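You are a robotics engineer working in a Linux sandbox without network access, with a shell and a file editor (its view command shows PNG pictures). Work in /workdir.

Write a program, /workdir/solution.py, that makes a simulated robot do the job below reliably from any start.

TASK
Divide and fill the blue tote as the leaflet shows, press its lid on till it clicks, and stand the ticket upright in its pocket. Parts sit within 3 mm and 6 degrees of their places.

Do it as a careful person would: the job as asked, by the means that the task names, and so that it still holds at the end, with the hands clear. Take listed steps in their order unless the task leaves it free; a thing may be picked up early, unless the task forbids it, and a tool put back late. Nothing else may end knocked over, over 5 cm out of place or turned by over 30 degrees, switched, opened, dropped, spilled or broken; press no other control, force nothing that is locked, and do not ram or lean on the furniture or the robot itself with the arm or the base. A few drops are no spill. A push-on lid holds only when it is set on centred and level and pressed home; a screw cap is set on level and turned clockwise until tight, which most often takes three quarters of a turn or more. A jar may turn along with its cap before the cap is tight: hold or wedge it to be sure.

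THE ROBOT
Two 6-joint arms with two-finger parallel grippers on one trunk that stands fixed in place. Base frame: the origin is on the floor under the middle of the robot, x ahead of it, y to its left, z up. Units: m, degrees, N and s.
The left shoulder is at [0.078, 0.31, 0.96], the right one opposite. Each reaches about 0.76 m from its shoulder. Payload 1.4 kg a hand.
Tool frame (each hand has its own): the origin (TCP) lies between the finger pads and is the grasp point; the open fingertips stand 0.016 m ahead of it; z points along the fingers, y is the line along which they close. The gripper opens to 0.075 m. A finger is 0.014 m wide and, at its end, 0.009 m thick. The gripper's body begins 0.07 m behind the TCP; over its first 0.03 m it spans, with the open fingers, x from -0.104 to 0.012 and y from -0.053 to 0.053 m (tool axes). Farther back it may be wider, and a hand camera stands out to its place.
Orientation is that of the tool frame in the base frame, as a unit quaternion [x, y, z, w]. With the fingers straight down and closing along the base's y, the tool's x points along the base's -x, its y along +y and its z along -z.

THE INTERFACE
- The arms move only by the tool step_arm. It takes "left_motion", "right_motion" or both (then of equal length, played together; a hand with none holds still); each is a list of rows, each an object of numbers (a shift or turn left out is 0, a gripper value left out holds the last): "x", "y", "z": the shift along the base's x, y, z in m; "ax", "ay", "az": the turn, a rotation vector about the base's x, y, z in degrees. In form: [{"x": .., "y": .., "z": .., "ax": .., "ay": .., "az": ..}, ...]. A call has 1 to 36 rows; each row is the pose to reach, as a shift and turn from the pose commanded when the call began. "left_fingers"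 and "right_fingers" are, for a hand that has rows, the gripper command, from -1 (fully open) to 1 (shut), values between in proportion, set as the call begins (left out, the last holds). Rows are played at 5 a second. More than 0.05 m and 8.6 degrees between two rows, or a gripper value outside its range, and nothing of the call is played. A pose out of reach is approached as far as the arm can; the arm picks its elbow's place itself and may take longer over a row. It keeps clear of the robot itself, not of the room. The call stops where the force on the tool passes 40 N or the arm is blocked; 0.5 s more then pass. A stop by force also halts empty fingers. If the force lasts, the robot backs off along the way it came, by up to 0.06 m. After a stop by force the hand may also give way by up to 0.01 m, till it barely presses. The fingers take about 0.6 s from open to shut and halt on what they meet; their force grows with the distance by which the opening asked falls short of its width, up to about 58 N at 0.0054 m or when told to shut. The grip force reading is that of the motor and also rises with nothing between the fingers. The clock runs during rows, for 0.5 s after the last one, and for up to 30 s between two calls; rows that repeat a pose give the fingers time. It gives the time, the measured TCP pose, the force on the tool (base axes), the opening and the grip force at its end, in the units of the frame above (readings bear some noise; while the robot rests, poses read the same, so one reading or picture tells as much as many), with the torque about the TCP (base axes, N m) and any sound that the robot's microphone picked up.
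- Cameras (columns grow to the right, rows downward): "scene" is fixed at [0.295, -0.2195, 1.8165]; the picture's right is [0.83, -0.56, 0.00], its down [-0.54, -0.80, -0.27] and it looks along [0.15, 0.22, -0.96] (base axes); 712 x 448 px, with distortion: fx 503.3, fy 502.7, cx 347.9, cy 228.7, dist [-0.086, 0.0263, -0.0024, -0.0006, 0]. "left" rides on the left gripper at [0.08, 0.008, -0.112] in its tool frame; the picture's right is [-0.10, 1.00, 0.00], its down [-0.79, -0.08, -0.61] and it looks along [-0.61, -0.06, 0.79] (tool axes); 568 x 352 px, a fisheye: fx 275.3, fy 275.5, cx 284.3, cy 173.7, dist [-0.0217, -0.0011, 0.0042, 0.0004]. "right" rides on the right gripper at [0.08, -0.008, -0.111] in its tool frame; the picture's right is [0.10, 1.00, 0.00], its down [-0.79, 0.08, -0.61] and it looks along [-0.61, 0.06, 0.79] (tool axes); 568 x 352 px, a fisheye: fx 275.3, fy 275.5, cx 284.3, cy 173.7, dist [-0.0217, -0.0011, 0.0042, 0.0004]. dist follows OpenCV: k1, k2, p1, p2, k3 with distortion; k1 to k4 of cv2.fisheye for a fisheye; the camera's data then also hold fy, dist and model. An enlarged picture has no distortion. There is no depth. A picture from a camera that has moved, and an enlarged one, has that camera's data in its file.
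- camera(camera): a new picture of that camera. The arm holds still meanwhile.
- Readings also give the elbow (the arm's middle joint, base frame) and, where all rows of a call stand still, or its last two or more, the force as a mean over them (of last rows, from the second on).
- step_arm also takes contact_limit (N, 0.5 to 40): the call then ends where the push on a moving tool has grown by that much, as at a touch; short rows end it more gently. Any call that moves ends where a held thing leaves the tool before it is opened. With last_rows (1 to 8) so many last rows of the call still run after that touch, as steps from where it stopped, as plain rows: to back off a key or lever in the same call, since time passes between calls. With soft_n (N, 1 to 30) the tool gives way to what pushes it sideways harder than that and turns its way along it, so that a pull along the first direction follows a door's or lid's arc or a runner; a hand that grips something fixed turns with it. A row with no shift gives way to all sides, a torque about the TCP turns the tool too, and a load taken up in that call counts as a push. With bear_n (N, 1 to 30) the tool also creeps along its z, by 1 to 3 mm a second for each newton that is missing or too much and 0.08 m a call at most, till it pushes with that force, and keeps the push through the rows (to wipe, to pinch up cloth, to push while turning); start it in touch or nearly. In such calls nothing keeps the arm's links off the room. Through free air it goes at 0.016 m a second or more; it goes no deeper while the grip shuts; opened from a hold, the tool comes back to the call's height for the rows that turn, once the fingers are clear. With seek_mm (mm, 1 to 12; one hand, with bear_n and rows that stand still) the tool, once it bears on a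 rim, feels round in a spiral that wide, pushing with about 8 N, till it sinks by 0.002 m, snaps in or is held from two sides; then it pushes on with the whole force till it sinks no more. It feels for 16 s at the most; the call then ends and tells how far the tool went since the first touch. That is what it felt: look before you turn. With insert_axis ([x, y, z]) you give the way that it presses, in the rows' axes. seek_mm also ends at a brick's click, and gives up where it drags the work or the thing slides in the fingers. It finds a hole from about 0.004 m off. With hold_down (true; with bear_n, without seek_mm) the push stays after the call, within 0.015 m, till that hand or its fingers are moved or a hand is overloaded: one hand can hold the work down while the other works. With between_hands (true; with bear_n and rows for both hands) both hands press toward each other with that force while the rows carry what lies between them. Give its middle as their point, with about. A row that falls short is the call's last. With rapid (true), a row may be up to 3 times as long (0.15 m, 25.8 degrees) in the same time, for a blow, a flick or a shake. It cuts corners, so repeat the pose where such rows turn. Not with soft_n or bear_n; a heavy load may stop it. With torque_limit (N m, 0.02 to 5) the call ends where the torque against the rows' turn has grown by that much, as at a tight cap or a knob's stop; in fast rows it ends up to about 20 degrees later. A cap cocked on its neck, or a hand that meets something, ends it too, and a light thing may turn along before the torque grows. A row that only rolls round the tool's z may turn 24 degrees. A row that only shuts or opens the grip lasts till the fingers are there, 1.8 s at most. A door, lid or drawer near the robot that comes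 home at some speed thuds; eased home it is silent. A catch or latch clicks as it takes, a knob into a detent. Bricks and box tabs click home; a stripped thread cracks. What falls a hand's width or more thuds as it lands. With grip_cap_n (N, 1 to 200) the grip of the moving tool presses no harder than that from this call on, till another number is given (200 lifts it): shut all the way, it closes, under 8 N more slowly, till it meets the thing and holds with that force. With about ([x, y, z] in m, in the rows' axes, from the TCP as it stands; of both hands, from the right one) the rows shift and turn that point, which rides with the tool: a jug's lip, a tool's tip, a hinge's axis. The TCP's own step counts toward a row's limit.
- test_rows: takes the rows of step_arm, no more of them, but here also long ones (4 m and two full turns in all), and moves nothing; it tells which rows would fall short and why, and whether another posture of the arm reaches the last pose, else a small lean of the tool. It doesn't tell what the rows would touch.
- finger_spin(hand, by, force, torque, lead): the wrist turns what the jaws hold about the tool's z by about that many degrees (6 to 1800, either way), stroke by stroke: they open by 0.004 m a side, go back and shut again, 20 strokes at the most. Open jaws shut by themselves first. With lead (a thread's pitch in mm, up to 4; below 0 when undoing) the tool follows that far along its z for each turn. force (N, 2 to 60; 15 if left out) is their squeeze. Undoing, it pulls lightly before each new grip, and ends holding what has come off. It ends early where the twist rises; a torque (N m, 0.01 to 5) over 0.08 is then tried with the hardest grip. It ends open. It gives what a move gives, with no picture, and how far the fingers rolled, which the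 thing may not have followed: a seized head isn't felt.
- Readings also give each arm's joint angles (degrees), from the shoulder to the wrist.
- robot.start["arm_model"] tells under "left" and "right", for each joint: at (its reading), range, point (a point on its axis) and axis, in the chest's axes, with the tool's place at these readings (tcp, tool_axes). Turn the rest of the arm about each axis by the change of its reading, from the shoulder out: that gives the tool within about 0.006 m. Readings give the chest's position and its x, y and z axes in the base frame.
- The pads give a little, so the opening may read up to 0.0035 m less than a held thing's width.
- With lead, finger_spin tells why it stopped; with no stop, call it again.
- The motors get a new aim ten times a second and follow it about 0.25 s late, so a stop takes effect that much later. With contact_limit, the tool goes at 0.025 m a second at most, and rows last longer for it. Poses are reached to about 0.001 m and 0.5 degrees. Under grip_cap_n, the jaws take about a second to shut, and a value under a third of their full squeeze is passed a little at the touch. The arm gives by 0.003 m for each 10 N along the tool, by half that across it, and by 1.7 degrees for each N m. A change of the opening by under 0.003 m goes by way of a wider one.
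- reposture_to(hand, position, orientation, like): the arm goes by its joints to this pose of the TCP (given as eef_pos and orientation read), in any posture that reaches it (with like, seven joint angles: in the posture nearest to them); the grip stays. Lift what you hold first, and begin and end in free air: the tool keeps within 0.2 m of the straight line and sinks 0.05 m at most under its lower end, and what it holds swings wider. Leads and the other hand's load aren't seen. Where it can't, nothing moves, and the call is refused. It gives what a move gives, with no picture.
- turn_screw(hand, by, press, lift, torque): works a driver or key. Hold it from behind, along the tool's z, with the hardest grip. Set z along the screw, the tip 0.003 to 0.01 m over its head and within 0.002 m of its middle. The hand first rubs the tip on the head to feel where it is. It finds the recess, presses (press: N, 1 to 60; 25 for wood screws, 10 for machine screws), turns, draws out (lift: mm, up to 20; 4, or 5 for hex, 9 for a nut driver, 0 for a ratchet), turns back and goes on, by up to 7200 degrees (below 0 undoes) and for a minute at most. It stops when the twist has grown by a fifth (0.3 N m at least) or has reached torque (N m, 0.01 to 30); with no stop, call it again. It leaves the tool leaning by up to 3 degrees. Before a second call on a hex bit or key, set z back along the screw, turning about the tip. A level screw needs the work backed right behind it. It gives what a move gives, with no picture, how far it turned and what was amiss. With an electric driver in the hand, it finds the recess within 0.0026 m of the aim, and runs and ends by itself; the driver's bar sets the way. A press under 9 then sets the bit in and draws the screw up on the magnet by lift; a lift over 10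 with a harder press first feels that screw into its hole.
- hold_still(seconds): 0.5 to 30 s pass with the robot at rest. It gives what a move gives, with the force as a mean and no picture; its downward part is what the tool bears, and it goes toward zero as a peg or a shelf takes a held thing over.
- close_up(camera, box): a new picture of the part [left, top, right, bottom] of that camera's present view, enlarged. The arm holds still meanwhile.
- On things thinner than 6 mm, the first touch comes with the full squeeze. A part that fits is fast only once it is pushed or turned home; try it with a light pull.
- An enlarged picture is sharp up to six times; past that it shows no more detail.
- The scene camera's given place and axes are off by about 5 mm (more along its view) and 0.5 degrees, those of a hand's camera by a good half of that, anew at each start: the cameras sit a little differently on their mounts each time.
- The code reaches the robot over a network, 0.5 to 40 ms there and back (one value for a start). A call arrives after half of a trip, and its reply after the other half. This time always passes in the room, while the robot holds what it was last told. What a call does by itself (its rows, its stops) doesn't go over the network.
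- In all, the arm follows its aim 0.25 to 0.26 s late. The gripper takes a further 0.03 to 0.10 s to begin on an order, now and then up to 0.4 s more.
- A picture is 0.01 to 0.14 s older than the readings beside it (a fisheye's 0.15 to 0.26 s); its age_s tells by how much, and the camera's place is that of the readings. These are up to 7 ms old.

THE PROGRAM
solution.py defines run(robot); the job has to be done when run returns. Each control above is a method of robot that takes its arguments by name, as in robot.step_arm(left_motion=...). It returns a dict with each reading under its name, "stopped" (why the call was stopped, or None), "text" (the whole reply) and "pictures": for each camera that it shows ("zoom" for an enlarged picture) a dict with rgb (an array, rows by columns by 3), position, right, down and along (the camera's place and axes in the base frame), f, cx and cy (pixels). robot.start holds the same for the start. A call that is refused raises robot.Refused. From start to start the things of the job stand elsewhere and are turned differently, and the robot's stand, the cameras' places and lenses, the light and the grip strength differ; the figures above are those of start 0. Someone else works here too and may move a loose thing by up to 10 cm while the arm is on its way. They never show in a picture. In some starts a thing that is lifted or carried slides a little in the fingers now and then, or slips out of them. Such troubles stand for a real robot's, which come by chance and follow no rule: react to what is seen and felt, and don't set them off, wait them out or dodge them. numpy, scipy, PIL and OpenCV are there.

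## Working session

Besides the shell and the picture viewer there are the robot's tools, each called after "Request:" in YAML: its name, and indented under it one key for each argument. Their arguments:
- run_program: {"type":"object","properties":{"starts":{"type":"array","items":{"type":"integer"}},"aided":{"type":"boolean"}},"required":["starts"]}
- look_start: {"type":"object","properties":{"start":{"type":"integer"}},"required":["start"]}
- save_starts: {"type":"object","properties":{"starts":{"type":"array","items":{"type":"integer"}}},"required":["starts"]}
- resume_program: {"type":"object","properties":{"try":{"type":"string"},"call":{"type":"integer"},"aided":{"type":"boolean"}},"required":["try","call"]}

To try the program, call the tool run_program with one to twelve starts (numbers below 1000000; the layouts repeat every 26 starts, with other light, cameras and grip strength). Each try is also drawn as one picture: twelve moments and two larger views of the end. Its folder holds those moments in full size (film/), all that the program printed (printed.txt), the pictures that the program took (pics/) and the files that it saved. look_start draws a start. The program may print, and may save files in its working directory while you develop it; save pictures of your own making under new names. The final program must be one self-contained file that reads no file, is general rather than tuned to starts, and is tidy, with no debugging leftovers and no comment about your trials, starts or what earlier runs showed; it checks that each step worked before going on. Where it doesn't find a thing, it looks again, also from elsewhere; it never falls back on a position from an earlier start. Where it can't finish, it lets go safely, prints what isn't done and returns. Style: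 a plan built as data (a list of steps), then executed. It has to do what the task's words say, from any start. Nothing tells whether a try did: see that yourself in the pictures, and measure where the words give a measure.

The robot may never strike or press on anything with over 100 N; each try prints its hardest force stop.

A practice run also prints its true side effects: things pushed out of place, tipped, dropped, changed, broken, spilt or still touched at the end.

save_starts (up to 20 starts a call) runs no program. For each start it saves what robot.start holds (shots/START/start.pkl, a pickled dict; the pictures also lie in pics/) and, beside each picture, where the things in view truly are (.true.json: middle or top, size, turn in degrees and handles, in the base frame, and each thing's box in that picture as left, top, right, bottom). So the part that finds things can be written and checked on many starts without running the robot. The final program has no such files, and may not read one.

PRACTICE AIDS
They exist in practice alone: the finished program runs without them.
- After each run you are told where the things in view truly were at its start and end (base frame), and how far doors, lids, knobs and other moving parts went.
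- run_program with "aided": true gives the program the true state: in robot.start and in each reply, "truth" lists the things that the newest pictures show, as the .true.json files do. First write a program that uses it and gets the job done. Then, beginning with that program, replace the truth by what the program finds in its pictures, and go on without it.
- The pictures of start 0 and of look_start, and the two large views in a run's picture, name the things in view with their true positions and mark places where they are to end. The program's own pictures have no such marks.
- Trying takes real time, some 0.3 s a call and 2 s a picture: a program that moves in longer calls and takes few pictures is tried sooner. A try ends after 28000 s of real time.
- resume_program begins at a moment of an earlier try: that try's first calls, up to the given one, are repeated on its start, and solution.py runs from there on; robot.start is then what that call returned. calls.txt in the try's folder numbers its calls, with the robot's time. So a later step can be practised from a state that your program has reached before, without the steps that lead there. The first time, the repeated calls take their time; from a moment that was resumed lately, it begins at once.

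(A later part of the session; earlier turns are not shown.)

```bash
cd /workdir/dev; cat src/i_work.py
```

```text
# ---------------------------------------------------------------- handling things

SURE = {TOTE: 0.6, CLOSED: 0.5, LID: 0.6, RACK: 0.45, LONG: 0.5, SHORT: 0.5, TICKET: 0.35, SLEEVE: 0.35, FERRULE: 0.35, SPACER: 0.35}
IN_HAND = (2, 1, 2, 1, 2, 1), (5, 2, 6, 2, 8, 2)
DRAWS = (12, 6), (20, 10), (28, 14), (35, 19)
FLOOR = 4.0


def corners(thing, margin=14):
    shape = thing.shape
    low, high = ([-shape.radius] * 2 + [0], [shape.radius] * 2 + [60]) if shape in TUBES else (shape.low.min(0), shape.high.max(0))
    return place(thing.pose, list(itertools.product(*zip(np.subtract(low, margin), np.add(high, margin)))))


class Worker(Scene):
    """Picks things up and sets them down, looking before each touch."""
    grip = None

    def refit(self, view, thing, *spreads):
        """Update a thing from a view, trying the spreads in turn; tell whether it was seen."""
        for spread in spreads:
            match = view.fit(self.group(thing), thing.pose, spread, self.others(thing))
            if thing is self.rack and match.score > 0.35:
                match = self.refit_rack(view, match)
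            if match.score > SURE[thing.shape] and match.points > 45:
                thing.put(match.pose, thing.base)
                return True
        return False

    def refit_rack(self, view, match):
        """Better a match of the rack by seeing how each plate sits and leans in its slot."""
        rack = self.rack
        for _ in range(2):
            rack.put(match.pose)
            for part in self.things:
                if part.base is rack:
                    self.refit(view, part, (1.5, 0.1, 0.02, 3, 0.02, 0.02))
            match = view.fit(self.group(rack), levelled(rack.pose, rack.position[2]), CLOSE, self.others(rack))
        return match

    def refit_held(self, view):
        """See how the held thing sits; it can slide across the line along which the fingers close."""
        order = [1, 0, 2, 4, 3, 5] if abs(self.grip.hold.pose[0, 1]) > 0.7 else slice(None)
        return self.grip.is_firm() and self.refit(view, self.grip.thing, *np.array(IN_HAND)[:, order])

    def traces(self, views, thing, area):
        """Where the views may show a thing at rest, as (match, pose); a tube may have toppled."""
        others = [(other.shape, other.pose) for other in self.things if thing not in (other, other.base)]
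        rests = [(self.group(thing), np.eye(4), MAT if thing is self.tote else RACK_FLOOR if thing is self.rack else TABLE)]
        if thing.shape in TUBES:
            rests += [([(thing.shape, thing.shape.toppled)], thing.shape.toppled, floor) for floor in (TABLE, MAT + 42)]
        for group, offset, floor in rests:
            for _, match in self.spot(views, group, floor, area, others):
                pose = match.pose if thing is self.tote else levelled(match.pose, floor) @ offset
                turned = thing in (self.tote, self.rack) and pose[:3, 0] @ thing.pose[:3, 0] < 0
                afloat = floor > RACK_FLOOR and apart(match.pose, self.tote.pose) > 85
                if match.score > max(SURE[thing.shape], 0.45) and match.points > 90 and not turned and not afloat:
                    if clearance(place(pose, [[0, 0, thing.shape.height / 2]]), others) > 8:
                        yield match, pose

    def find(self, arm, thing):
        """Look for a thing that isn't where it was, from one side after another and at last all over the table."""
        found = []
        for side in ALL_ROUND:
            found += self.traces(self.circle(arm, thing.position, [side], 150), thing, thing.position[:2] + [[-200], [200]])
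            if any(match.score > SURE[thing.shape] + 0.2 and match.points > 140 for match, _ in found):
                break
        found = found or list(self.traces(self.sweep(), thing, AREA))
        if not found:
            raise Trouble(f"the {thing.name} can't be found")
        _, pose = max(found, key=lambda trace: trace[0].merit)
        note("FOUND", thing.name, pose[:3, 3], (pose - thing.pose)[:3, 3], round(tilt_of(pose)), [(round(m.score, 2), m.points) for m, _ in found])
        if thing.shape in TUBES and tilt_of(pose) < 45 and np.abs(place(inverse(self.tote.pose), pose[:3, 3])[:2]).max() < 55:
            thing.put(self.tote.pose @ levelled(inverse(self.tote.pose) @ pose, FLOOR), self.tote)
        else:
            thing.put(pose)

    def hover(self, arm, stand, target, heights, tolerance, width=None, rise=35):
        """Bring the tool to `target(height)`, which depends on `stand`, till the camera sees it there."""
        stage, held = 0, self.grip and self.grip.thing
        for _ in range(8):
            arm.settle(arm.within_reach(target(heights[stage])), rise, width=width if stage or held else 0)
            view = self.view(arm, np.vstack([corners(thing) for thing in (stand, held) if thing]))
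            if held and not (self.refit_held(view) or stage and self.grip.is_firm()):
                raise Trouble(f"the {held.name} isn't seen in the fingers")
            if not self.refit(view, stand, NEAR):
                self.find(arm, stand)
                raise Trouble(f"the {stand.name} wasn't where it had been")
            point = held.local if held else shift(z=16)
            wanted, reached = arm.within_reach(target(heights[stage])) @ point, arm.pose @ point
            error, off = untwist(inverse(wanted) @ reached), apart(wanted, reached)
            note("hover", stand.name, error)
            if stage and off < tolerance and np.abs(error[3:]).max() < 1.5 * tolerance:
                break
            stage = int(off < 15)
        if not stage or off > 2 * tolerance + 1 or arm.margin(target(0)) < -4:
            raise Trouble(f"the hand doesn't come to rest over the {stand.name}")

    def fetch(self, grip):
        """Line the fingers up over a thing and grip it."""
        arm, thing, hold = grip.arm, grip.thing, grip.hold

        def gripped():
            """The thing's pose once the fingers have shut: they set a leaning divider straight."""
            racked = thing.base is self.rack and thing.shape is not TICKET
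            return self.rack.pose @ levelled(thing.local, 0) if racked else thing.pose

        thing.put(thing.pose @ grip.start, thing.base)
        self.call(arm)
        self.hover(arm, thing.base or thing, lambda z: shift(z=z) @ gripped() @ hold.pose, (60, 28), 2.0, hold.opening)
        arm.move(gripped() @ hold.pose, step=10, rest=2)
        note("down", untwist(inverse(arm.target) @ arm.pose))
        arm.grip(0)
        note("width", arm.width)
        if not grip.is_firm():
            arm.grip(hold.opening)
            arm.lift(70)
            raise Trouble(f"the fingers missed the {thing.name}")
        thing.put(gripped(), arm)
        thing.local[1, 3] = 0 if thing is not self.tote else thing.local[1, 3]
        self.grip = grip

    def release(self, gap, base=None):
        arm, thing = self.grip.arm, self.grip.thing
        self.grip = None
        thing.put(thing.pose, base)
        arm.grip(min(arm.width + gap, OPEN))
        arm.lift(70)

    def easiest(self, shape, goal):
        """The best grip on any thing of a shape that isn't in its place yet; one that is in the tote comes first."""
        loose = [thing for thing in self.things if thing.shape is shape and not thing.in_place]
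        if not loose:
            self.note_tubes(self.sweep())
            raise Trouble(f"a {shape.name} is missing")
        loose = [thing for thing in loose if thing.base is self.tote] or loose
        return min((best_grip(self.arms, thing, self.tote.pose @ goal, self.others(thing)) for thing in loose),
                   key=lambda grip: (grip.cost, grip.thing.position[0]))

    def take(self, shape, goal):
        """Pick up the handiest thing of a shape, unless one is held; return the arm, the thing and its goal."""
        if not self.grip:
            grip = self.easiest(shape, goal)
            if grip.cost == np.inf and shape in TUBES + (LID,):
                self.relay(grip.thing, goal)
                grip = self.easiest(shape, goal)
            if grip.cost == np.inf:
                raise Trouble(f"the {shape.name} is out of reach")
            note("TAKE", shape.name, grip.arm.side, round(180 - tilt_of(grip.hold.pose)), round(grip.cost, 1))
            racked = grip.thing.base is self.rack
            self.fetch(grip)
            if racked:
                self.draw_rack()
            grip.arm.lift(85)
        return self.grip.arm, self.grip.thing, goal @ self.grip.end

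    def draw_rack(self):
        """Draw the rack a little nearer by the gripped divider, if those behind it are hard to reach."""
        arm, rack = self.grip.arm, self.rack
        parts = [part for part in self.things if part.base is rack and part.shape is not TICKET]
        others = [(other.shape, other.pose) for other in self.things if other.base is None and other is not rack]

        def cost(pose):
            if clearance(place(pose, RACK.top_edge()[0]), others) < 3:
                return np.inf
            return max(min(hold.cost + effort(arm, pose @ levelled(part.local, 0) @ hold.pose, hold.opening, [])
                           for hold in holds(part.shape)) for part in parts)

        places = [levelled(pose, rack.position[2]) for pose in [rack.pose] + [
            self.rack_home @ shift(y=-way) @ turn("z", sense * angle) for way, angle in DRAWS for sense in (-1, 1)]]
        choice = parts and int(np.argmin(np.maximum([cost(pose) for pose in places], 3)))
        if choice:
            note("DRAW", choice, np.array([cost(pose) for pose in places]))
            in_hand = inverse(arm.pose) @ rack.pose
            arm.move(shift(z=-2) @ places[choice] @ inverse(places[0]) @ arm.target, step=5, rest=2)
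            note("DRAW", untwist(inverse(places[choice]) @ arm.pose @ in_hand))
            rack.put(levelled(arm.pose @ in_hand, rack.position[2]))

    def free_spots(self, thing):
        """Places among the other things where a thing can stand on the table, the nearest first."""
        about = np.array([other.position for other in self.things if other.base is None] + [self.tote_home[:3, 3] + [90, -250, 0]])
        spots = [standing(x, y, TABLE, bearing(thing.pose[:, 0])) for x in np.arange(self.tote_home[0, 3], about[:, 0].max(), 20)
                 for y in np.arange(about[:, 1].min(), about[:, 1].max(), 20)]
        rim = thing.shape.top_edge()[0] * [1, 1, 0.2]
        for spot in sorted(spots, key=lambda spot: apart(spot, thing.pose))[:400]:
            if clearance(place(spot, rim), self.others(thing)) > 25 and (thing is self.lid or apart(spot, self.tote_home) > 160):
                yield spot

    def relay(self, thing, goal, later=()):
        """Set a thing that no grip takes to its goal on the nearest free spot from which one does."""
        others = self.others(thing)
        for spot in self.free_spots(thing):
            grip = best_grip(self.arms, thing, spot, others)
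            if grip.cost < np.inf and best_grip(self.arms, Thing(thing.shape, spot), self.tote.pose @ goal, others + list(later)).cost < 5.5:
                note("RELAY", thing.name, thing.position, spot[:3, 3], grip.arm.side, round(180 - tilt_of(grip.hold.pose)))
                self.fetch(grip)
                grip.arm.lift(85)
                return self.set_down(spot @ grip.end)
        raise Trouble(f"the {thing.name} is out of reach")

    def set_down(self, spot):
        """Stand the held thing on the table."""
        arm, thing = self.grip.arm, self.grip.thing
        arm.settle(shift(z=40) @ spot @ inverse(thing.local), 45)
        self.refit_held(self.view(arm, corners(thing)))
        arm.settle(shift(z=20) @ spot @ inverse(thing.local), 30)
        arm.move(shift(z=-3) @ spot @ inverse(thing.local), step=7, rest=2)
        self.release(18)
        thing.put(levelled(thing.pose, TABLE))

    def offset(self, thing, goal):
        return untwist(inverse(self.tote.pose @ goal) @ thing.pose)

    def line_up(self, goal, heights, tolerance=1.0, rise=35):
        arm, thing = self.grip.arm, self.grip.thing
        self.hover(arm, self.tote, lambda z: self.tote.pose @ shift(z=z) @ goal @ inverse(thing.local), heights, tolerance, rise=rise)

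    def guide(self, poses, swing=0.0):
        """Lead the held thing through poses in the tote's frame, the first joint pulling `swing` degrees aside."""
        arm, thing = self.grip.arm, self.grip.thing
        poses = [self.tote.pose @ pose @ inverse(thing.local) for pose in poses]
        arm.target = poses[-1]
        arm.play([arm.joints(pose) + [swing, 0, 0, 0, 0, 0] for pose in poses + poses[-1:] * 2])

    def lower(self, goal, path):
        """Lower the held thing along (x, y, z) steps from its goal; tell the height that it got to."""
        arm, thing = self.grip.arm, self.grip.thing
        self.guide([goal @ shift(*step) for step in path])
        note("lower", path[-1][2], self.offset(thing, goal), arm.reply[arm.side + "_ft_force"])
        return self.offset(thing, goal)[2]

    def slide_in(self, mouth, bias, heights, rise=35):
        """A plate comes down a little to one end of its slot and slides along till that end drops in too."""
        outward = (inverse(self.tote.pose @ mouth) @ turn("z", self.grip.arm.radial(self.tote.position)))[:2, :2]
        along, inward = np.array([np.sign(outward[0] @ [1, -1]), 0]), np.array([0, -outward[1, 0]])
        slide = (-1.2, 0, 5), (-1.2, 0.5, 0.5), (0.3, 1, -0.5), (1.8, 1, -1.5), (1.8, 0.5, -5), (0.6, 0, -8)
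        self.line_up(mouth @ shift(*(bias - 1.2) * along), heights, rise=rise)
        return self.lower(mouth, [(*(bias + x) * along + y * inward, z) for x, y, z in slide])

    def recover(self):
        """Rise clear after a trouble, and look for a thing that has left the fingers."""
        for arm in self.arms:
            if arm.pose[2, 3] < 860:
                arm.lift(865 - arm.pose[2, 3])
        if self.grip:
            self.grip.arm.grip(0)
            if not self.grip.is_firm():
                arm, thing, self.grip = self.grip.arm, self.grip.thing, None
                note("DROP", thing.name, thing.position, place(inverse(self.tote.pose), thing.position))
                thing.put(levelled(thing.pose, TABLE))
                self.find(arm, thing)

    def withdraw(self):
        """Set down whatever is still held, and take both hands away."""
        if self.grip:
            arm, thing = self.grip.arm, self.grip.thing
            spots = (spot @ way for spot in self.free_spots(thing) for way in symmetries(thing.shape))
            self.set_down(next((spot for spot in spots if arm.margin(shift(z=40) @ spot @ inverse(thing.local)) > 0),
                               self.tote.pose @ shift(z=44)))
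        for arm in self.arms:
            self.park(arm)
```

```bash
cd /workdir/dev; cat src/j_job.py src/k_run.py devtail.py xa.py; cat rp.py ed.py mont.py
```

```text
# ---------------------------------------------------------------- the steps of the job

BIASES = 0, -0.6, 0.6, -1.2, 1.2, 0
RIB_TOP = 41.0
LID_PLACE = shift(z=38)
TICKET_PLACE = shift(0, -64, FLOOR)


def cornered(end, x, z, lean=8):
    """The ticket at its pocket, with the lower corner at that end down at `x` and `z`."""
    return standing(end * x, -66.5, z, -1.3 * end) @ turn("x", lean) @ turn("y", 4.5 * end) @ shift(-32 * end)


class Packer(Worker):
    """Each step does its part of the job and checks it, or raises Trouble."""

    def face_tote(self):
        """Turn the empty tote on its spot till the left hand can put in all that the rack holds."""
        arm, tote, home = self.left, self.tote, self.tote_home[:3, 3]

        def cost(yaw):
            pose = standing(*home, yaw)
            goals = {SHORT: standing(0, 0, FLOOR, 90), TICKET: cornered(self.far_end(pose), 28, 40)}
            return abs(wrap(yaw - bearing(tote.pose[:, 0]))) / 180 + sum(
                min(best_grip([arm], Thing(shape, part.pose), pose @ goals[shape], [(CLOSED, pose)] * (shape is TICKET)).cost, 9)
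                for part in self.things if (shape := part.shape) in goals)

        yaw = min(arm.radial(home) + np.array([-15, 165]), key=cost)
        note("YAW", bearing(tote.pose[:, 0]), yaw)
        for _ in range(5):
            angle = wrap(yaw - bearing(tote.pose[:, 0]))
            if abs(angle) < 12 and apart(tote.pose, self.tote_home) < 25:
                return
            self.turn_tote(arm, angle)
        raise Trouble("the tote doesn't turn")

    def turn_tote(self, arm, angle):
        """Take the tote by its wall to where it was first seen, and turn it as far towards the angle as the wrist goes."""
        tote = self.tote

        def sweep(hold):
            poses = [standing(*self.tote_home[:2, 3], tote.position[2], bearing(tote.pose[:, 0]) + part) @ hold.pose
                     for part in np.linspace(0, angle, int(abs(angle) / 6) + 2)]
            return list(itertools.takewhile(lambda pose: min(arm.margin(pose), arm.margin(shift(z=25) @ pose)) > 3, poses))

        hold = max(holds(TOTE), key=lambda hold: len(sweep(hold)) - effort(arm, tote.pose @ hold.pose, hold.opening, self.others(tote)))
        self.fetch(Grip(0, arm, tote, hold, np.eye(4), np.eye(4)))
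        poses = sweep(hold)
        arm.lift(20)
        arm.move(shift(z=24) @ poses[0], step=15)
        arm.play([arm.joints(shift(z=24) @ pose) for pose in poses])
        arm.move(shift(z=-3) @ poses[-1], step=9, rest=2)
        self.release(14)
        if not self.refit(self.view(arm, corners(tote)), tote, ROUGH):
            self.find(arm, tote)

    def ready_lid(self):
        """Bring the lid nearer now if the filled tote would stand in the hand's way."""
        filled = [(Blocks("filled tote", "any", [(-62, 62, -54, 54, 0, 64)], 0), self.tote.pose)]
        others = [(shape, pose) for shape, pose in self.others(self.lid) if shape not in TUBES]
        if best_grip(self.arms, self.lid, self.tote.pose @ LID_PLACE, others + filled).cost == np.inf:
            self.relay(self.lid, LID_PLACE, filled)

    def inspect(self, arm, thing, goal, spread):
        """Look at a thing that was put into the tote; return its offset from its goal."""
        view = self.view(arm, corners(self.tote))
        thing.put(self.tote.pose @ goal, self.tote)
        seen = self.refit(view, self.tote, NEAR), self.refit(view, thing, spread)
        note("PLACED", thing.name, seen, place(inverse(self.tote.pose), thing.position), self.offset(thing, goal))
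        return self.offset(thing, goal)

    def slot_divider(self, shape, goal):
        arm, thing, goal = self.take(shape, goal)
        for bias in BIASES:
            if self.slide_in(goal @ shift(z=RIB_TOP - FLOOR), bias, (24, 11)) < -1.5:
                height = self.lower(goal, [(0, 0, z) for z in (23, 17, 11, 5, -1, -3)])
                if height < 9:
                    break
            arm.lift(54 - self.offset(thing, goal)[2])
        else:
            raise Trouble(f"the {thing.name} doesn't go into its slots")
        if height > 1:
            self.lower(goal, [(0, 0, -4 - height)])
        self.release(8, self.tote)
        self.inspect(arm, thing, goal, (0.7, 0.7, 4, 2, 3, 0.5))
        thing.put(self.tote.pose @ goal, self.tote)
        thing.in_place = True

    def stand_tube(self, shape, goal):
        arm, thing, goal = self.take(shape, goal)
        for _ in range(5):
            self.line_up(goal, (74, 49))
            if self.lower(goal, [(0, 0, z) for z in (42, 35, 28)]) < 33.5:
                break
            arm.lift(30)
        else:
            raise Trouble(f"the {thing.name} doesn't go into its cell")
        self.lower(goal, [(0, 0, z) for z in (21, 14, 7, 2, -1.5)])
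        self.release(9, self.tote)
        off = np.hypot(*self.inspect(arm, thing, goal, (3, 3, 0.5, 0.3, 0.3, 0.01))[:2])
        thing.tries += 1
        if shape is not SLEEVE and off > 2.0 + 0.3 * thing.tries:
            raise Trouble(f"the {thing.name} stands {off:.1f} mm off its place")
        thing.in_place = True

    def clicked(self):
        return any("snap" in arm.heard for arm in self.arms)

    def close_tote(self):
        if not self.clicked():
            self.press_lid(self.set_lid())
        if not self.clicked():
            raise Trouble("the lid didn't click")
        self.tote.shape = CLOSED
        self.things = [thing for thing in self.things if thing.base is not self.tote and thing is not self.lid]

    def set_lid(self):
        arm, lid, goal = self.take(LID, LID_PLACE)
        for _ in range(5):
            self.line_up(goal, (43, 15))
            if self.lower(goal, [(0, 0, z) for z in (10, 7, 4, 1, -3)]) < 3.5:
                self.release(20)
                return arm
            arm.lift(25)
        raise Trouble("the lid doesn't go over the rim")

    def press_lid(self, arm):
        """Press ever harder on the middle of the handle, with the fingers shut, till the lid snaps."""
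        def handle(z=0):
            return shift(*place(self.lid.pose, [0, 0, 54 + z])) @ tip_at(0, 0, 0, arm.radial(self.lid.position), 10)

        self.hover(arm, self.lid, handle, (40, 15), 1.5, width=0)
        arm.move(handle(), step=5, rest=2)
        for depth in range(30, 140, 12):
            clicked = self.clicked()
            arm.play([arm.pressing(handle(), depth)] * 3)
            note("press", depth, (arm.pose - handle())[:3, 3], arm.reply[arm.side + "_ft_force"])
            if clicked or arm.reply[arm.side + "_ft_force"][2] > 30:
                break
        arm.play([arm.joints(handle())] * 2)
        arm.lift(60)

    def far_end(self, tote):
        """1 if the pocket's +x end is the one farther from the left shoulder, else -1."""
        return np.sign(np.cos(np.radians(bearing(tote[:, 0]) - self.left.radial(tote[:, 3]))))

    def pocket_ticket(self):
        """The ticket is held by its edges and leans outward, so that the fingers pass the lid.

        One corner goes in through the pocket's open front and follows its back to the end, till the other drops in.
        """
        end = self.far_end(self.tote.pose)
        arm, ticket, _ = self.take(TICKET, cornered(end, 28, 20))

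        def bottom():
            return place(inverse(self.tote.pose) @ ticket.pose, [[32, 0, 0], [-32, 0, 0]])

        def lead(start, goal, swing):
            self.guide([cornered(end, *point) @ self.grip.end for point in np.linspace(start, goal, 4)[1:]], -end * arm.sign * swing)
            note("go", goal, bottom().ravel(), untwist(inverse(self.tote.pose) @ ticket.pose @ inverse(self.grip.end))[3:], arm.reply[arm.side + "_ft_force"])

        for _ in range(4):
            self.line_up(cornered(end, 22, 30) @ self.grip.end, (50, 0), 1.5, 55)
            note("go", untwist(ticket.local))
            lead((22, 30), (22, 17), 0)
            lead((22, 17), (22, 17), 1.7)
            for x in range(38, 54, 3):
                lead((x - 6, 15), (x, 15), 1.5)
                if bottom()[:, 2].max() < 20.5:
                    break
            lead((35, 15, 8), (34, 8, 6.5), 1.0)
            seen = self.refit(self.view(arm, corners(self.tote)), self.tote, NEAR)
            note("go", seen, bottom().ravel())
            if bottom()[:, 2].max() < 18.5 and bottom()[:, 1].mean() > -66:
                break
            arm.lift(30)
        else:
            raise Trouble("the ticket doesn't go into the pocket")
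        self.release(20, self.tote)
        ticket.in_place = True

    def check_ticket(self):
        """Look from above and in front of the pocket whether the ticket stands in it."""
        ticket = next(thing for thing in self.things if thing.shape is TICKET)
        for arm, out in (self.left, 70), (self.right, 50), (self.left, 110):
            for view in self.circle(arm, place(self.tote.pose, [0, -64 - out, 20]), [(0, 5, 280)], 130):
                ticket.put(self.tote.pose @ TICKET_PLACE, self.tote)
                note("PLACED", self.refit(view, self.tote, NEAR), self.refit(view, ticket, (1, 1.5, 4, 5, 2, 1)), self.offset(ticket, TICKET_PLACE),
                     [t["tilt"] for t in view.truth or [] if "ticket" in t["name"]])


# ---------------------------------------------------------------- the plan and its execution

TRIES = 7
PLAN = [
    ("find the things on the table", Packer.survey),
    ("turn the tote towards the left hand", Packer.face_tote),
    ("have the lid within reach", Packer.ready_lid),
    *[("slot in a long divider", Packer.slot_divider, LONG, shift(0, y, FLOOR)) for y in (13, -24)],
    *[("slot in a short divider", Packer.slot_divider, SHORT, standing(x, 0, FLOOR, 90)) for x in (-21.5, 21.5)],
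    *[(f"stand a {shape.name} in its cell", Packer.stand_tube, shape, shift(x, y, FLOOR))
      for shape, y in ((SLEEVE, 34.5), (FERRULE, -5.5), (SPACER, -40)) for x in (0, -43, 43)],
    ("press the lid on till it clicks", Packer.close_tote),
    ("stand the ticket in its pocket", Packer.pocket_ticket),
    ("see that the ticket stands upright", Packer.check_ticket),
]


def attempt(robot, packer, words, action, *arguments):
    """Do a step, again after each trouble; tell whether it worked."""
    for count in range(TRIES):
        try:
            if count:
                packer.recover()
            action(packer, *arguments)
            return True
        except (Trouble, robot.Refused) as trouble:
            note("trouble", trouble)
            print(f"Trouble while trying to {words}: {trouble}")
    return False


def run(robot):
    packer = Packer(robot)
    done = len(list(itertools.takewhile(lambda step: attempt(robot, packer, *step), PLAN)))
    clear = attempt(robot, packer, "take the hands away", Packer.withdraw)
    undone = [step[0] for step in PLAN[done:]] + ["take the hands away"] * (not clear)
    print("Not done: " + "; ".join(undone) if undone else "The tote is filled and shut, and the ticket stands in its pocket.")


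# ---------------------------------------------------------------- development only
import pickle, time, traceback
np.set_printoptions(suppress=True, linewidth=200, precision=1)
SHAPES = {s.name: s for s in (TOTE, CLOSED, LID, RACK, LONG, SHORT, TICKET) + TUBES}
class Proxy:
    def __init__(self, robot): self.robot, self.start, self.Refused, self.n, self.last, self.calls = robot, robot.start, robot.Refused, 0, robot.start, []
    def __getattr__(self, name):
        def call(**k):
            r = getattr(self.robot, name)(**k); self.n += 1
            if name != 'close_up':
                self.last = r; self.calls.append((self.n, {a: b for a, b in r.items() if a not in ('pictures', 'truth')}))
                tail = r['text'].split('\n')[0]
                if 'commanded pose now' in r['text'] and not r['stopped'] or r.get('heard') and 'snap' not in str(r['heard']):
                    print('  #%d' % self.n, r['stopped'], [l[:150] for l in r['text'].split('\n') if any(w in l for w in ('click', 'thud', 'heard', 'sound', 'short'))])
            else: self.truth = r.get('truth')
            return r
        return call
FITS = []
NOTES = open('notes.txt', 'w')
def note(*a):
    print('#%d' % PROXY.n, *a, file=NOTES, flush=True)
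    if a[0] in LOUD: print('#%d' % PROXY.n, *a)
LOUD = ('LID', 'PRESS', 'TROUBLE')
_init, _fit = View.__init__, View.fit
def init(self, picture, arm, hands):
    _init(self, picture, arm, hands); self.n = PROXY.n; self.truth = PROXY.truth
    self.rec = dict(n=self.n, side=arm.side, q=arm.q, f=self.focal, c=self.centre, hands=[(h.width, h.pose) for h in hands], truth=self.truth, offset=arm.offset, mount=arm.mount)
def fit(self, group, guess, spread, others=()):
    m = _fit(self, group, guess, spread, others)
    FITS.append(dict(view=self.rec, offset=self.arm.offset, mount=self.arm.mount, group=[(s.name, p) for s, p in group], guess=guess, spread=spread, others=[(s.name, p) for s, p in others], pose=m.pose, score=m.score, points=m.points, info=m.information, last=self.n == PROXY.n))
    return m
View.__init__, View.fit = init, fit
def save(w, extra=None):
    ix = lambda b: None if b is None else b.side if isinstance(b, Arm) else w.things.index(b)
    pickle.dump(dict(arms=[{k: v for k, v in a.__dict__.items() if k not in ('robot', 'reply', 'lens')} for a in w.arms], lens=[{k: v for k, v in a.lens.items() if k != 'rgb'} for a in w.arms],
                     things=[(t.name, t.local, ix(t.base)) for t in w.things], extra=extra, n=PROXY.n), open('state%03d.pkl' % PROXY.n, 'wb'))
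def restore(cls, robot, path):
    d = pickle.load(open(path, 'rb')); w = cls.__new__(cls); w.arms = []
    for a, lens in zip(d['arms'], d['lens']):
        arm = Arm.__new__(Arm); arm.__dict__.update(a); arm.robot, arm.lens, arm.reply = robot, lens, robot.start; w.arms.append(arm)
    w.left, w.right = w.arms; w.things = []
    for n, local, _ in d['things']: t = Thing(SHAPES[n], local); w.things.append(t)
    for t, (_, _, b) in zip(w.things, d['things']): t.base = None if b is None else getattr(w, b) if isinstance(b, str) else w.things[b]
    w.tote, w.lid, w.rack = [[t for t in w.things if t.shape is s][0] for s in (TOTE, LID, RACK)]; PROXY.n = d['n']
    return w, d['extra']
job = run
def run(robot):
    global PROXY
    PROXY = Proxy(robot); t0 = time.time()
    try: main(PROXY)
    except Exception: traceback.print_exc(limit=-3, file=__import__('sys').stdout)
    finally: pickle.dump((FITS, PROXY.calls), open('log.pkl', 'wb')); print('calls', PROXY.n, 'time', PROXY.last['time'])
LOUD=('FOUND','RELAY','DROP','FEW','DRAW')
def main(robot): job(robot)
from dv import *
SH={s.name:s for s in (TOTE,CLOSED,LID,RACK,LONG,SHORT,TICKET)+TUBES}
NM={'tote':'blue tote','lid':'tote lid','long divider':'long divider','short divider':'short divider','ticket':'batch ticket','red sleeve':'anodised grip sleeve','chrome ferrule':'grooved chrome ferrule','black tube':'blacked spacer tube'}
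class H:
    def __init__(s,w,p): s.width,s.pose=w,p
class Run:
    def __init__(s,name):
        s.dir=sorted(glob.glob('/workdir/runs/%s*'%name))[-1]; s.fits,c=pickle.load(open(s.dir+'/log.pkl','rb')); s.calls=dict(c)
        first=min(s.calls); zs=[n for n in range(first-3,max(max(s.calls),s.fits[-1]['view']['n'])+9) if n not in s.calls and (n>first or any(f['view']['n']==n for f in s.fits))]; s.files=dict(zip(zs,sorted(glob.glob(s.dir+'/pics/*zoom.png'),key=lambda p:int(p.split('/')[-1].split('_')[0]))))
        for f in s.fits: f['n']=f['view']['n']; f['G']=[(SH[n],p) for n,p in f['group']]; f['O']=[(SH[n],p) for n,p in f['others']]; f['name']=f['group'][0][0] if len(f['group'])==1 else 'rack'
    def view(s,f):
        r=f['view']; a=RecArm(r['side'],f['mount']); a.offset=f['offset']; a.q=r['q']
        raw=cv2.imread(s.files[r['n']])[...,::-1]
        off,a.offset,a.mount=a.offset,r['offset'],r['mount']
        v=View(dict(rgb=raw,f=r['f'],cx=r['c'][0],cy=r['c'][1]),a,[H(*h) for h in r['hands']]); v.raw=raw; a.offset,a.mount=off,f['mount']; return v
    def at(s,n): return [f for f in s.fits if f['n']==n]
    def pic(s,n,k=1,last=9):
        F=s.at(n)[-last:]; v=s.view(F[0]); im=overlay(v,[],k)
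        for j,f in enumerate(F):
            for u in v.contour(f['G'],f['pose'],f['O'])[0]: cv2.circle(im,tuple(np.round(((u+.5)*k-.5)*8).astype(int)),6,[(0,255,0),(0,255,255),(0,0,255)][j%3],-1,cv2.LINE_AA,3)
        return im
    def table(s,a=0,b=9999):
        for f in s.fits:
            if a<=f['n']<=b and f['last']: print(f['n'],f['view']['side'][0],f['name'],'%.2f'%f['score'],f['points'],np.round(untwist(inverse(f['guess'])@f['pose']),1))
    def truth(s,n,name): return [(np.round(np.array(t['centre'])*1e3).astype(int).tolist(),t['yaw']) for t in s.at(n)[0]['view']['truth'] or [] if t['name']==NM[name]]
    def show(s,ns,cols=3,size=None,k=1): mont([s.pic(n,k) if s.at(n) else cv2.imread(s.files[n]) for n in ns],cols,size,labels=ns)
def sub(f,a,b):
    p='/workdir/dev/src/'+f; s=open(p).read(); assert s.count(a)==1,(f,a[:60],s.count(a)); open(p,'w').write(s.replace(a,b))
import sys,cv2,numpy as np
def mont(ims,cols=3,size=None,out='/tmp/m.png',labels=None):
    h=max(i.shape[0] for i in ims); w=max(i.shape[1] for i in ims)
    o=[]
    for k,i in enumerate(ims):
        c=np.zeros((h,w,3),np.uint8); c[:i.shape[0],:i.shape[1]]=i
        if size: c=cv2.resize(c,None,fx=size/w,fy=size/w,interpolation=cv2.INTER_AREA if size<w else cv2.INTER_CUBIC)
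        if labels: cv2.putText(c,str(labels[k]),(4,16),0,0.55,(0,255,255),1)
        o.append(c)
    while len(o)%cols: o.append(o[0]*0)
    cv2.imwrite(out,np.vstack([np.hstack(o[i:i+cols]) for i in range(0,len(o),cols)]))
if __name__=='__main__':
    f=sys.argv[3:]
    mont([cv2.imread(x) for x in f],int(sys.argv[1]),int(sys.argv[2]) or None,labels=[x.split('/')[-1] for x in f])
```

```bash
cd /workdir/dev; cat s1.py s2.py; ls ../runs | tail -20; grep -n "black\|chrome\|sleeve" ../runs/029_start74/notes.txt | head -60
```

```text
from rp import *
import re,sys
def nums(s): return np.array([float(x) for x in re.findall(r'-?\d+\.?\d*(?:e-?\d+)?',s)])
def notes(d):
    out=[]
    for l in open(d+'/notes.txt'):
        m=re.match(r'#(\d+) (\S+) ?(.*)',l)
        if m: out.append((int(m[1]),m[2],m[3]))
    return out
if __name__=='__main__':
  rows=[]
  for d in sorted(glob.glob('/workdir/runs/02[79]_*')):
    N=notes(d); R=Run(d.split('/')[-1])
    for i,(n,k,r) in enumerate(N):
        if k=='miss' and i+1<len(N) and N[i+1][1]=='hover' and i>2:
            v=nums(r); e=nums(N[i+1][2])[-6:]; rep=N[i-1][1]=='hover'
            rows.append(np.r_[v,e,rep,i>3 and N[i-3][1]=='hover' and rep])
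  A=np.array(rows); print(len(A))
  for lo,hi in ((-9,-1),(-1,-0.3),(-0.3,0.3),(0.3,0.8),(0.8,1.3),(1.3,2),(2,3),(3,9)):
    for sel,nm in ((A[:,18]==1,'repeat'),):
        m=(A[:,7]>lo)&(A[:,7]<=hi)&sel
        if m.sum()>2: print(lo,hi,m.sum(),'miss sd',A[m,:6].std(0),'err rms',np.sqrt((A[m,12:15]**2).mean(0)),'j2 move',A[m,8].mean().round(1))
from s1 import *
rows=[]
for d in sorted(sum([glob.glob('/workdir/runs/%s*'%a) for a in sys.argv[1:]],[])):
    N=notes(d); R=Run(d.split('/')[-1]); side=''
    for i,(n,k,r) in enumerate(N):
        if k=='TAKE': side=r
        if k=='PLACED' and r.split()[0] in ('red','chrome','black'):
            f=R.at(n)[-1]; tr=f['view']['truth']
            if not tr: continue
            nm=f['name']; v=nums(r); low=nums([x for x in N[:i] if x[1]=='lower'][-1][2])[1:7]
            tt=[t for t in tr if t['name']=='blue tote']; 
            if not tt: continue
            T=tpose(tt[0]); P=[place(inverse(T),np.array(t['centre'])*1e3)[:2] for t in tr if t['name']==NM[nm]]
            if not P: continue
            p=min(P,key=lambda p:np.linalg.norm(p-v[:2]))
            G=inverse(R.at(n)[-2]['guess'])@f['guess'] if 0 else None
            tote=R.at(n)[-2]['pose']; g=inverse(tote)@f['guess']
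            true=place(inverse(g),np.r_[p,4])[:2]
            rows.append(np.r_[low[:3],v[3:5],true]); print(d[-2:],n,side,'| lower',low[:3],'seen',v[3:5],'true',np.round(true,1),'tote',np.round(p-g[:2,3],1),'%.2f %d'%(f['score'],f['points']))
A=np.array(rows); print(A.mean(0),A.std(0)); print('seen-true',(A[:,3:5]-A[:,5:7]).mean(0),(A[:,3:5]-A[:,5:7]).std(0),'lower-true',(A[:,:2]-A[:,5:7]).mean(0),(A[:,:2]-A[:,5:7]).std(0))
023_start14
023_start3
024_start14
024_start3
024_start7
025_start14
025_start3
026_start14
026_start3
027_start26
027_start29
027_start36
027_start48
028_start36
029_start52
029_start55
029_start61
029_start62
029_start74
029_start75
94:#129 TAKE red sleeve left 22 3.1
96:#132 hover red sleeve [ 1.2  2.8 -0.6 -1.  -0.3  0.3]
98:#134 hover red sleeve [-0.1 -0.7 -0.2 -0.4 -0.1 -0.1]
109:#149 PLACED red sleeve (True, True) [-0.6 33.   3.7] [-1.6 -0.2 -0.3  0.   0.1 -0. ]
110:#149 TAKE red sleeve left 46 4.9
112:#152 hover red sleeve [-7.1  5.1 -0.5 -0.7 -0.1  0.8]
114:#154 hover red sleeve [-1.   2.2 -1.  -0.3 -1.1 -0.1]
116:#156 hover red sleeve [ 1.9  1.4 -0.3 -0.1 -0.3  0. ]
118:#158 hover red sleeve [-0.5 -0.7  0.9 -0.  -0.3  0. ]
129:#173 PLACED red sleeve (True, True) [-43.3  34.5   3.9] [-0.3  0.  -0.1  0.  -0.1 -0. ]
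130:#173 RELAY red sleeve [682.9 -89.8 740. ] [658.4 -53.3 740. ] right 52
132:#177 hover red sleeve [-5.  -1.2 -0.2  0.7 -0.8 -0.3]
134:#179 hover red sleeve [-1.3 -2.3 -1.1  0.3 -0.4 -0.2]
136:#181 hover red sleeve [-3.2 -0.   0.8  0.2 -0.5 -0.5]
138:#183 hover red sleeve [-1.1 -1.2 -0.9  0.2 -0.2 -0.2]
143:#192 TAKE red sleeve left 58 5.4
145:#196 hover red sleeve [-11.1   4.7  -3.4  -0.3  -1.4   0.5]
147:#198 hover red sleeve [-2.3  2.9  0.5  0.  -0.4 -0.1]
149:#200 hover red sleeve [-3.1  1.  -0.3 -0.1 -0.5 -0.2]
162:#216 PLACED red sleeve (True, True) [42.4 34.5  3.7] [-0.6 -0.  -0.3 -0.  -0.1  0. ]
163:#216 TAKE chrome ferrule left 28 3.8
165:#218 hover chrome ferrule [-3.3  0.1 -3.8 -0.3 -0.1  0.2]
167:#220 hover chrome ferrule [-0.9  0.4  0.9 -0.1  0.   0.2]
184:#241 PLACED chrome ferrule (True, True) [-0.3 -5.6  4. ] [-0.2  0.3  0.   0.  -0.   0. ]
185:#241 TAKE chrome ferrule right 40 5.2
187:#244 hover chrome ferrule [-2.1  3.2 -0.3  0.1  0.3 -0. ]
189:#246 hover chrome ferrule [-1.3 -0.4  1.9 -0.2  0.2  0.1]
191:#248 hover chrome ferrule [ 1.9 -0.4  0.1 -0.   0.7 -0. ]
204:#264 PLACED chrome ferrule (True, True) [-44.1  -6.5   4. ] [-1.   1.1  0.  -0.1 -0.1 -0. ]
205:#264 TAKE chrome ferrule right 46 5.1
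207:#267 hover chrome ferrule [-3.7  5.2 -4.4 -0.1 -0.5 -0.4]
209:#269 hover chrome ferrule [-1.8 -0.9 -1.1  0.2  0.1 -0. ]
229:#293 PLACED chrome ferrule (True, True) [42.  -8.2  3.9] [-2.7  1.  -0.1  0.1 -0.1 -0. ]
230:#293 trouble the chrome ferrule stands 2.9 mm off its place
231:#293 TAKE chrome ferrule left 22 6.5
244:#312 PLACED chrome ferrule (True, True) [43.1 -7.8  4. ] [-1.9 -1.2 -0.   0.  -0.   0. ]
245:#312 TAKE black tube left 22 3.4
247:#315 hover black tube [-0.1  3.2 -1.7 -0.1 -0.5  0.1]
249:#317 hover black tube [-2.   2.  -1.3 -0.  -0.3 -0.3]
251:#319 hover black tube [-2.1  0.5 -1.3 -0.  -0.3 -0. ]
260:#331 PLACED black tube (True, True) [ -1.4 -38.    4.1] [-2.3 -0.8  0.1  0.  -0.   0. ]
261:#331 trouble the black tube stands 2.5 mm off its place
262:#331 TAKE black tube right 34 4.5
307:#384 trouble the black tube doesn't go into its cell
353:#435 trouble the black tube doesn't go into its cell
413:#500 trouble the black tube doesn't go into its cell
435:#526 PLACED black tube (True, True) [ -0.4 -39.    4.1] [ 0.9  0.6  0.1 -0.  -0.  -0. ]
436:#526 TAKE black tube left 28 4.2
438:#530 hover black tube [ 4.8 -0.2  0.7  0.1  1.   0.5]
440:#532 hover black tube [-4.2  0.9 -3.6  0.2 -0.3  0.1]
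442:#534 hover black tube [ 3.7 -0.6  3.4 -0.1  0.3 -0.3]
451:#547 PLACED black tube (True, True) [-43.2 -42.    4.1] [-2.  -0.3  0.1  0.  -0.1  0. ]
452:#547 TAKE black tube right 40 4.3
454:#551 hover black tube [-17.2   1.1 -13.4  -0.2  -2.5  -0.1]
456:#553 hover black tube [-3.6 -0.8 -3.9  0.2 -0.3 -0.2]
472:#573 PLACED black tube (True, True) [ 42.  -42.6   4. ] [-2.8  0.3  0.   0.  -0.1  0. ]
473:#573 trouble the black tube stands 2.8 mm off its place
474:#573 TAKE black tube left 22 6.0
489:#593 PLACED black tube (True, True) [ 44.1 -38.2   4. ] [-1.4  1.5  0.  -0.  -0.  -0. ]
```

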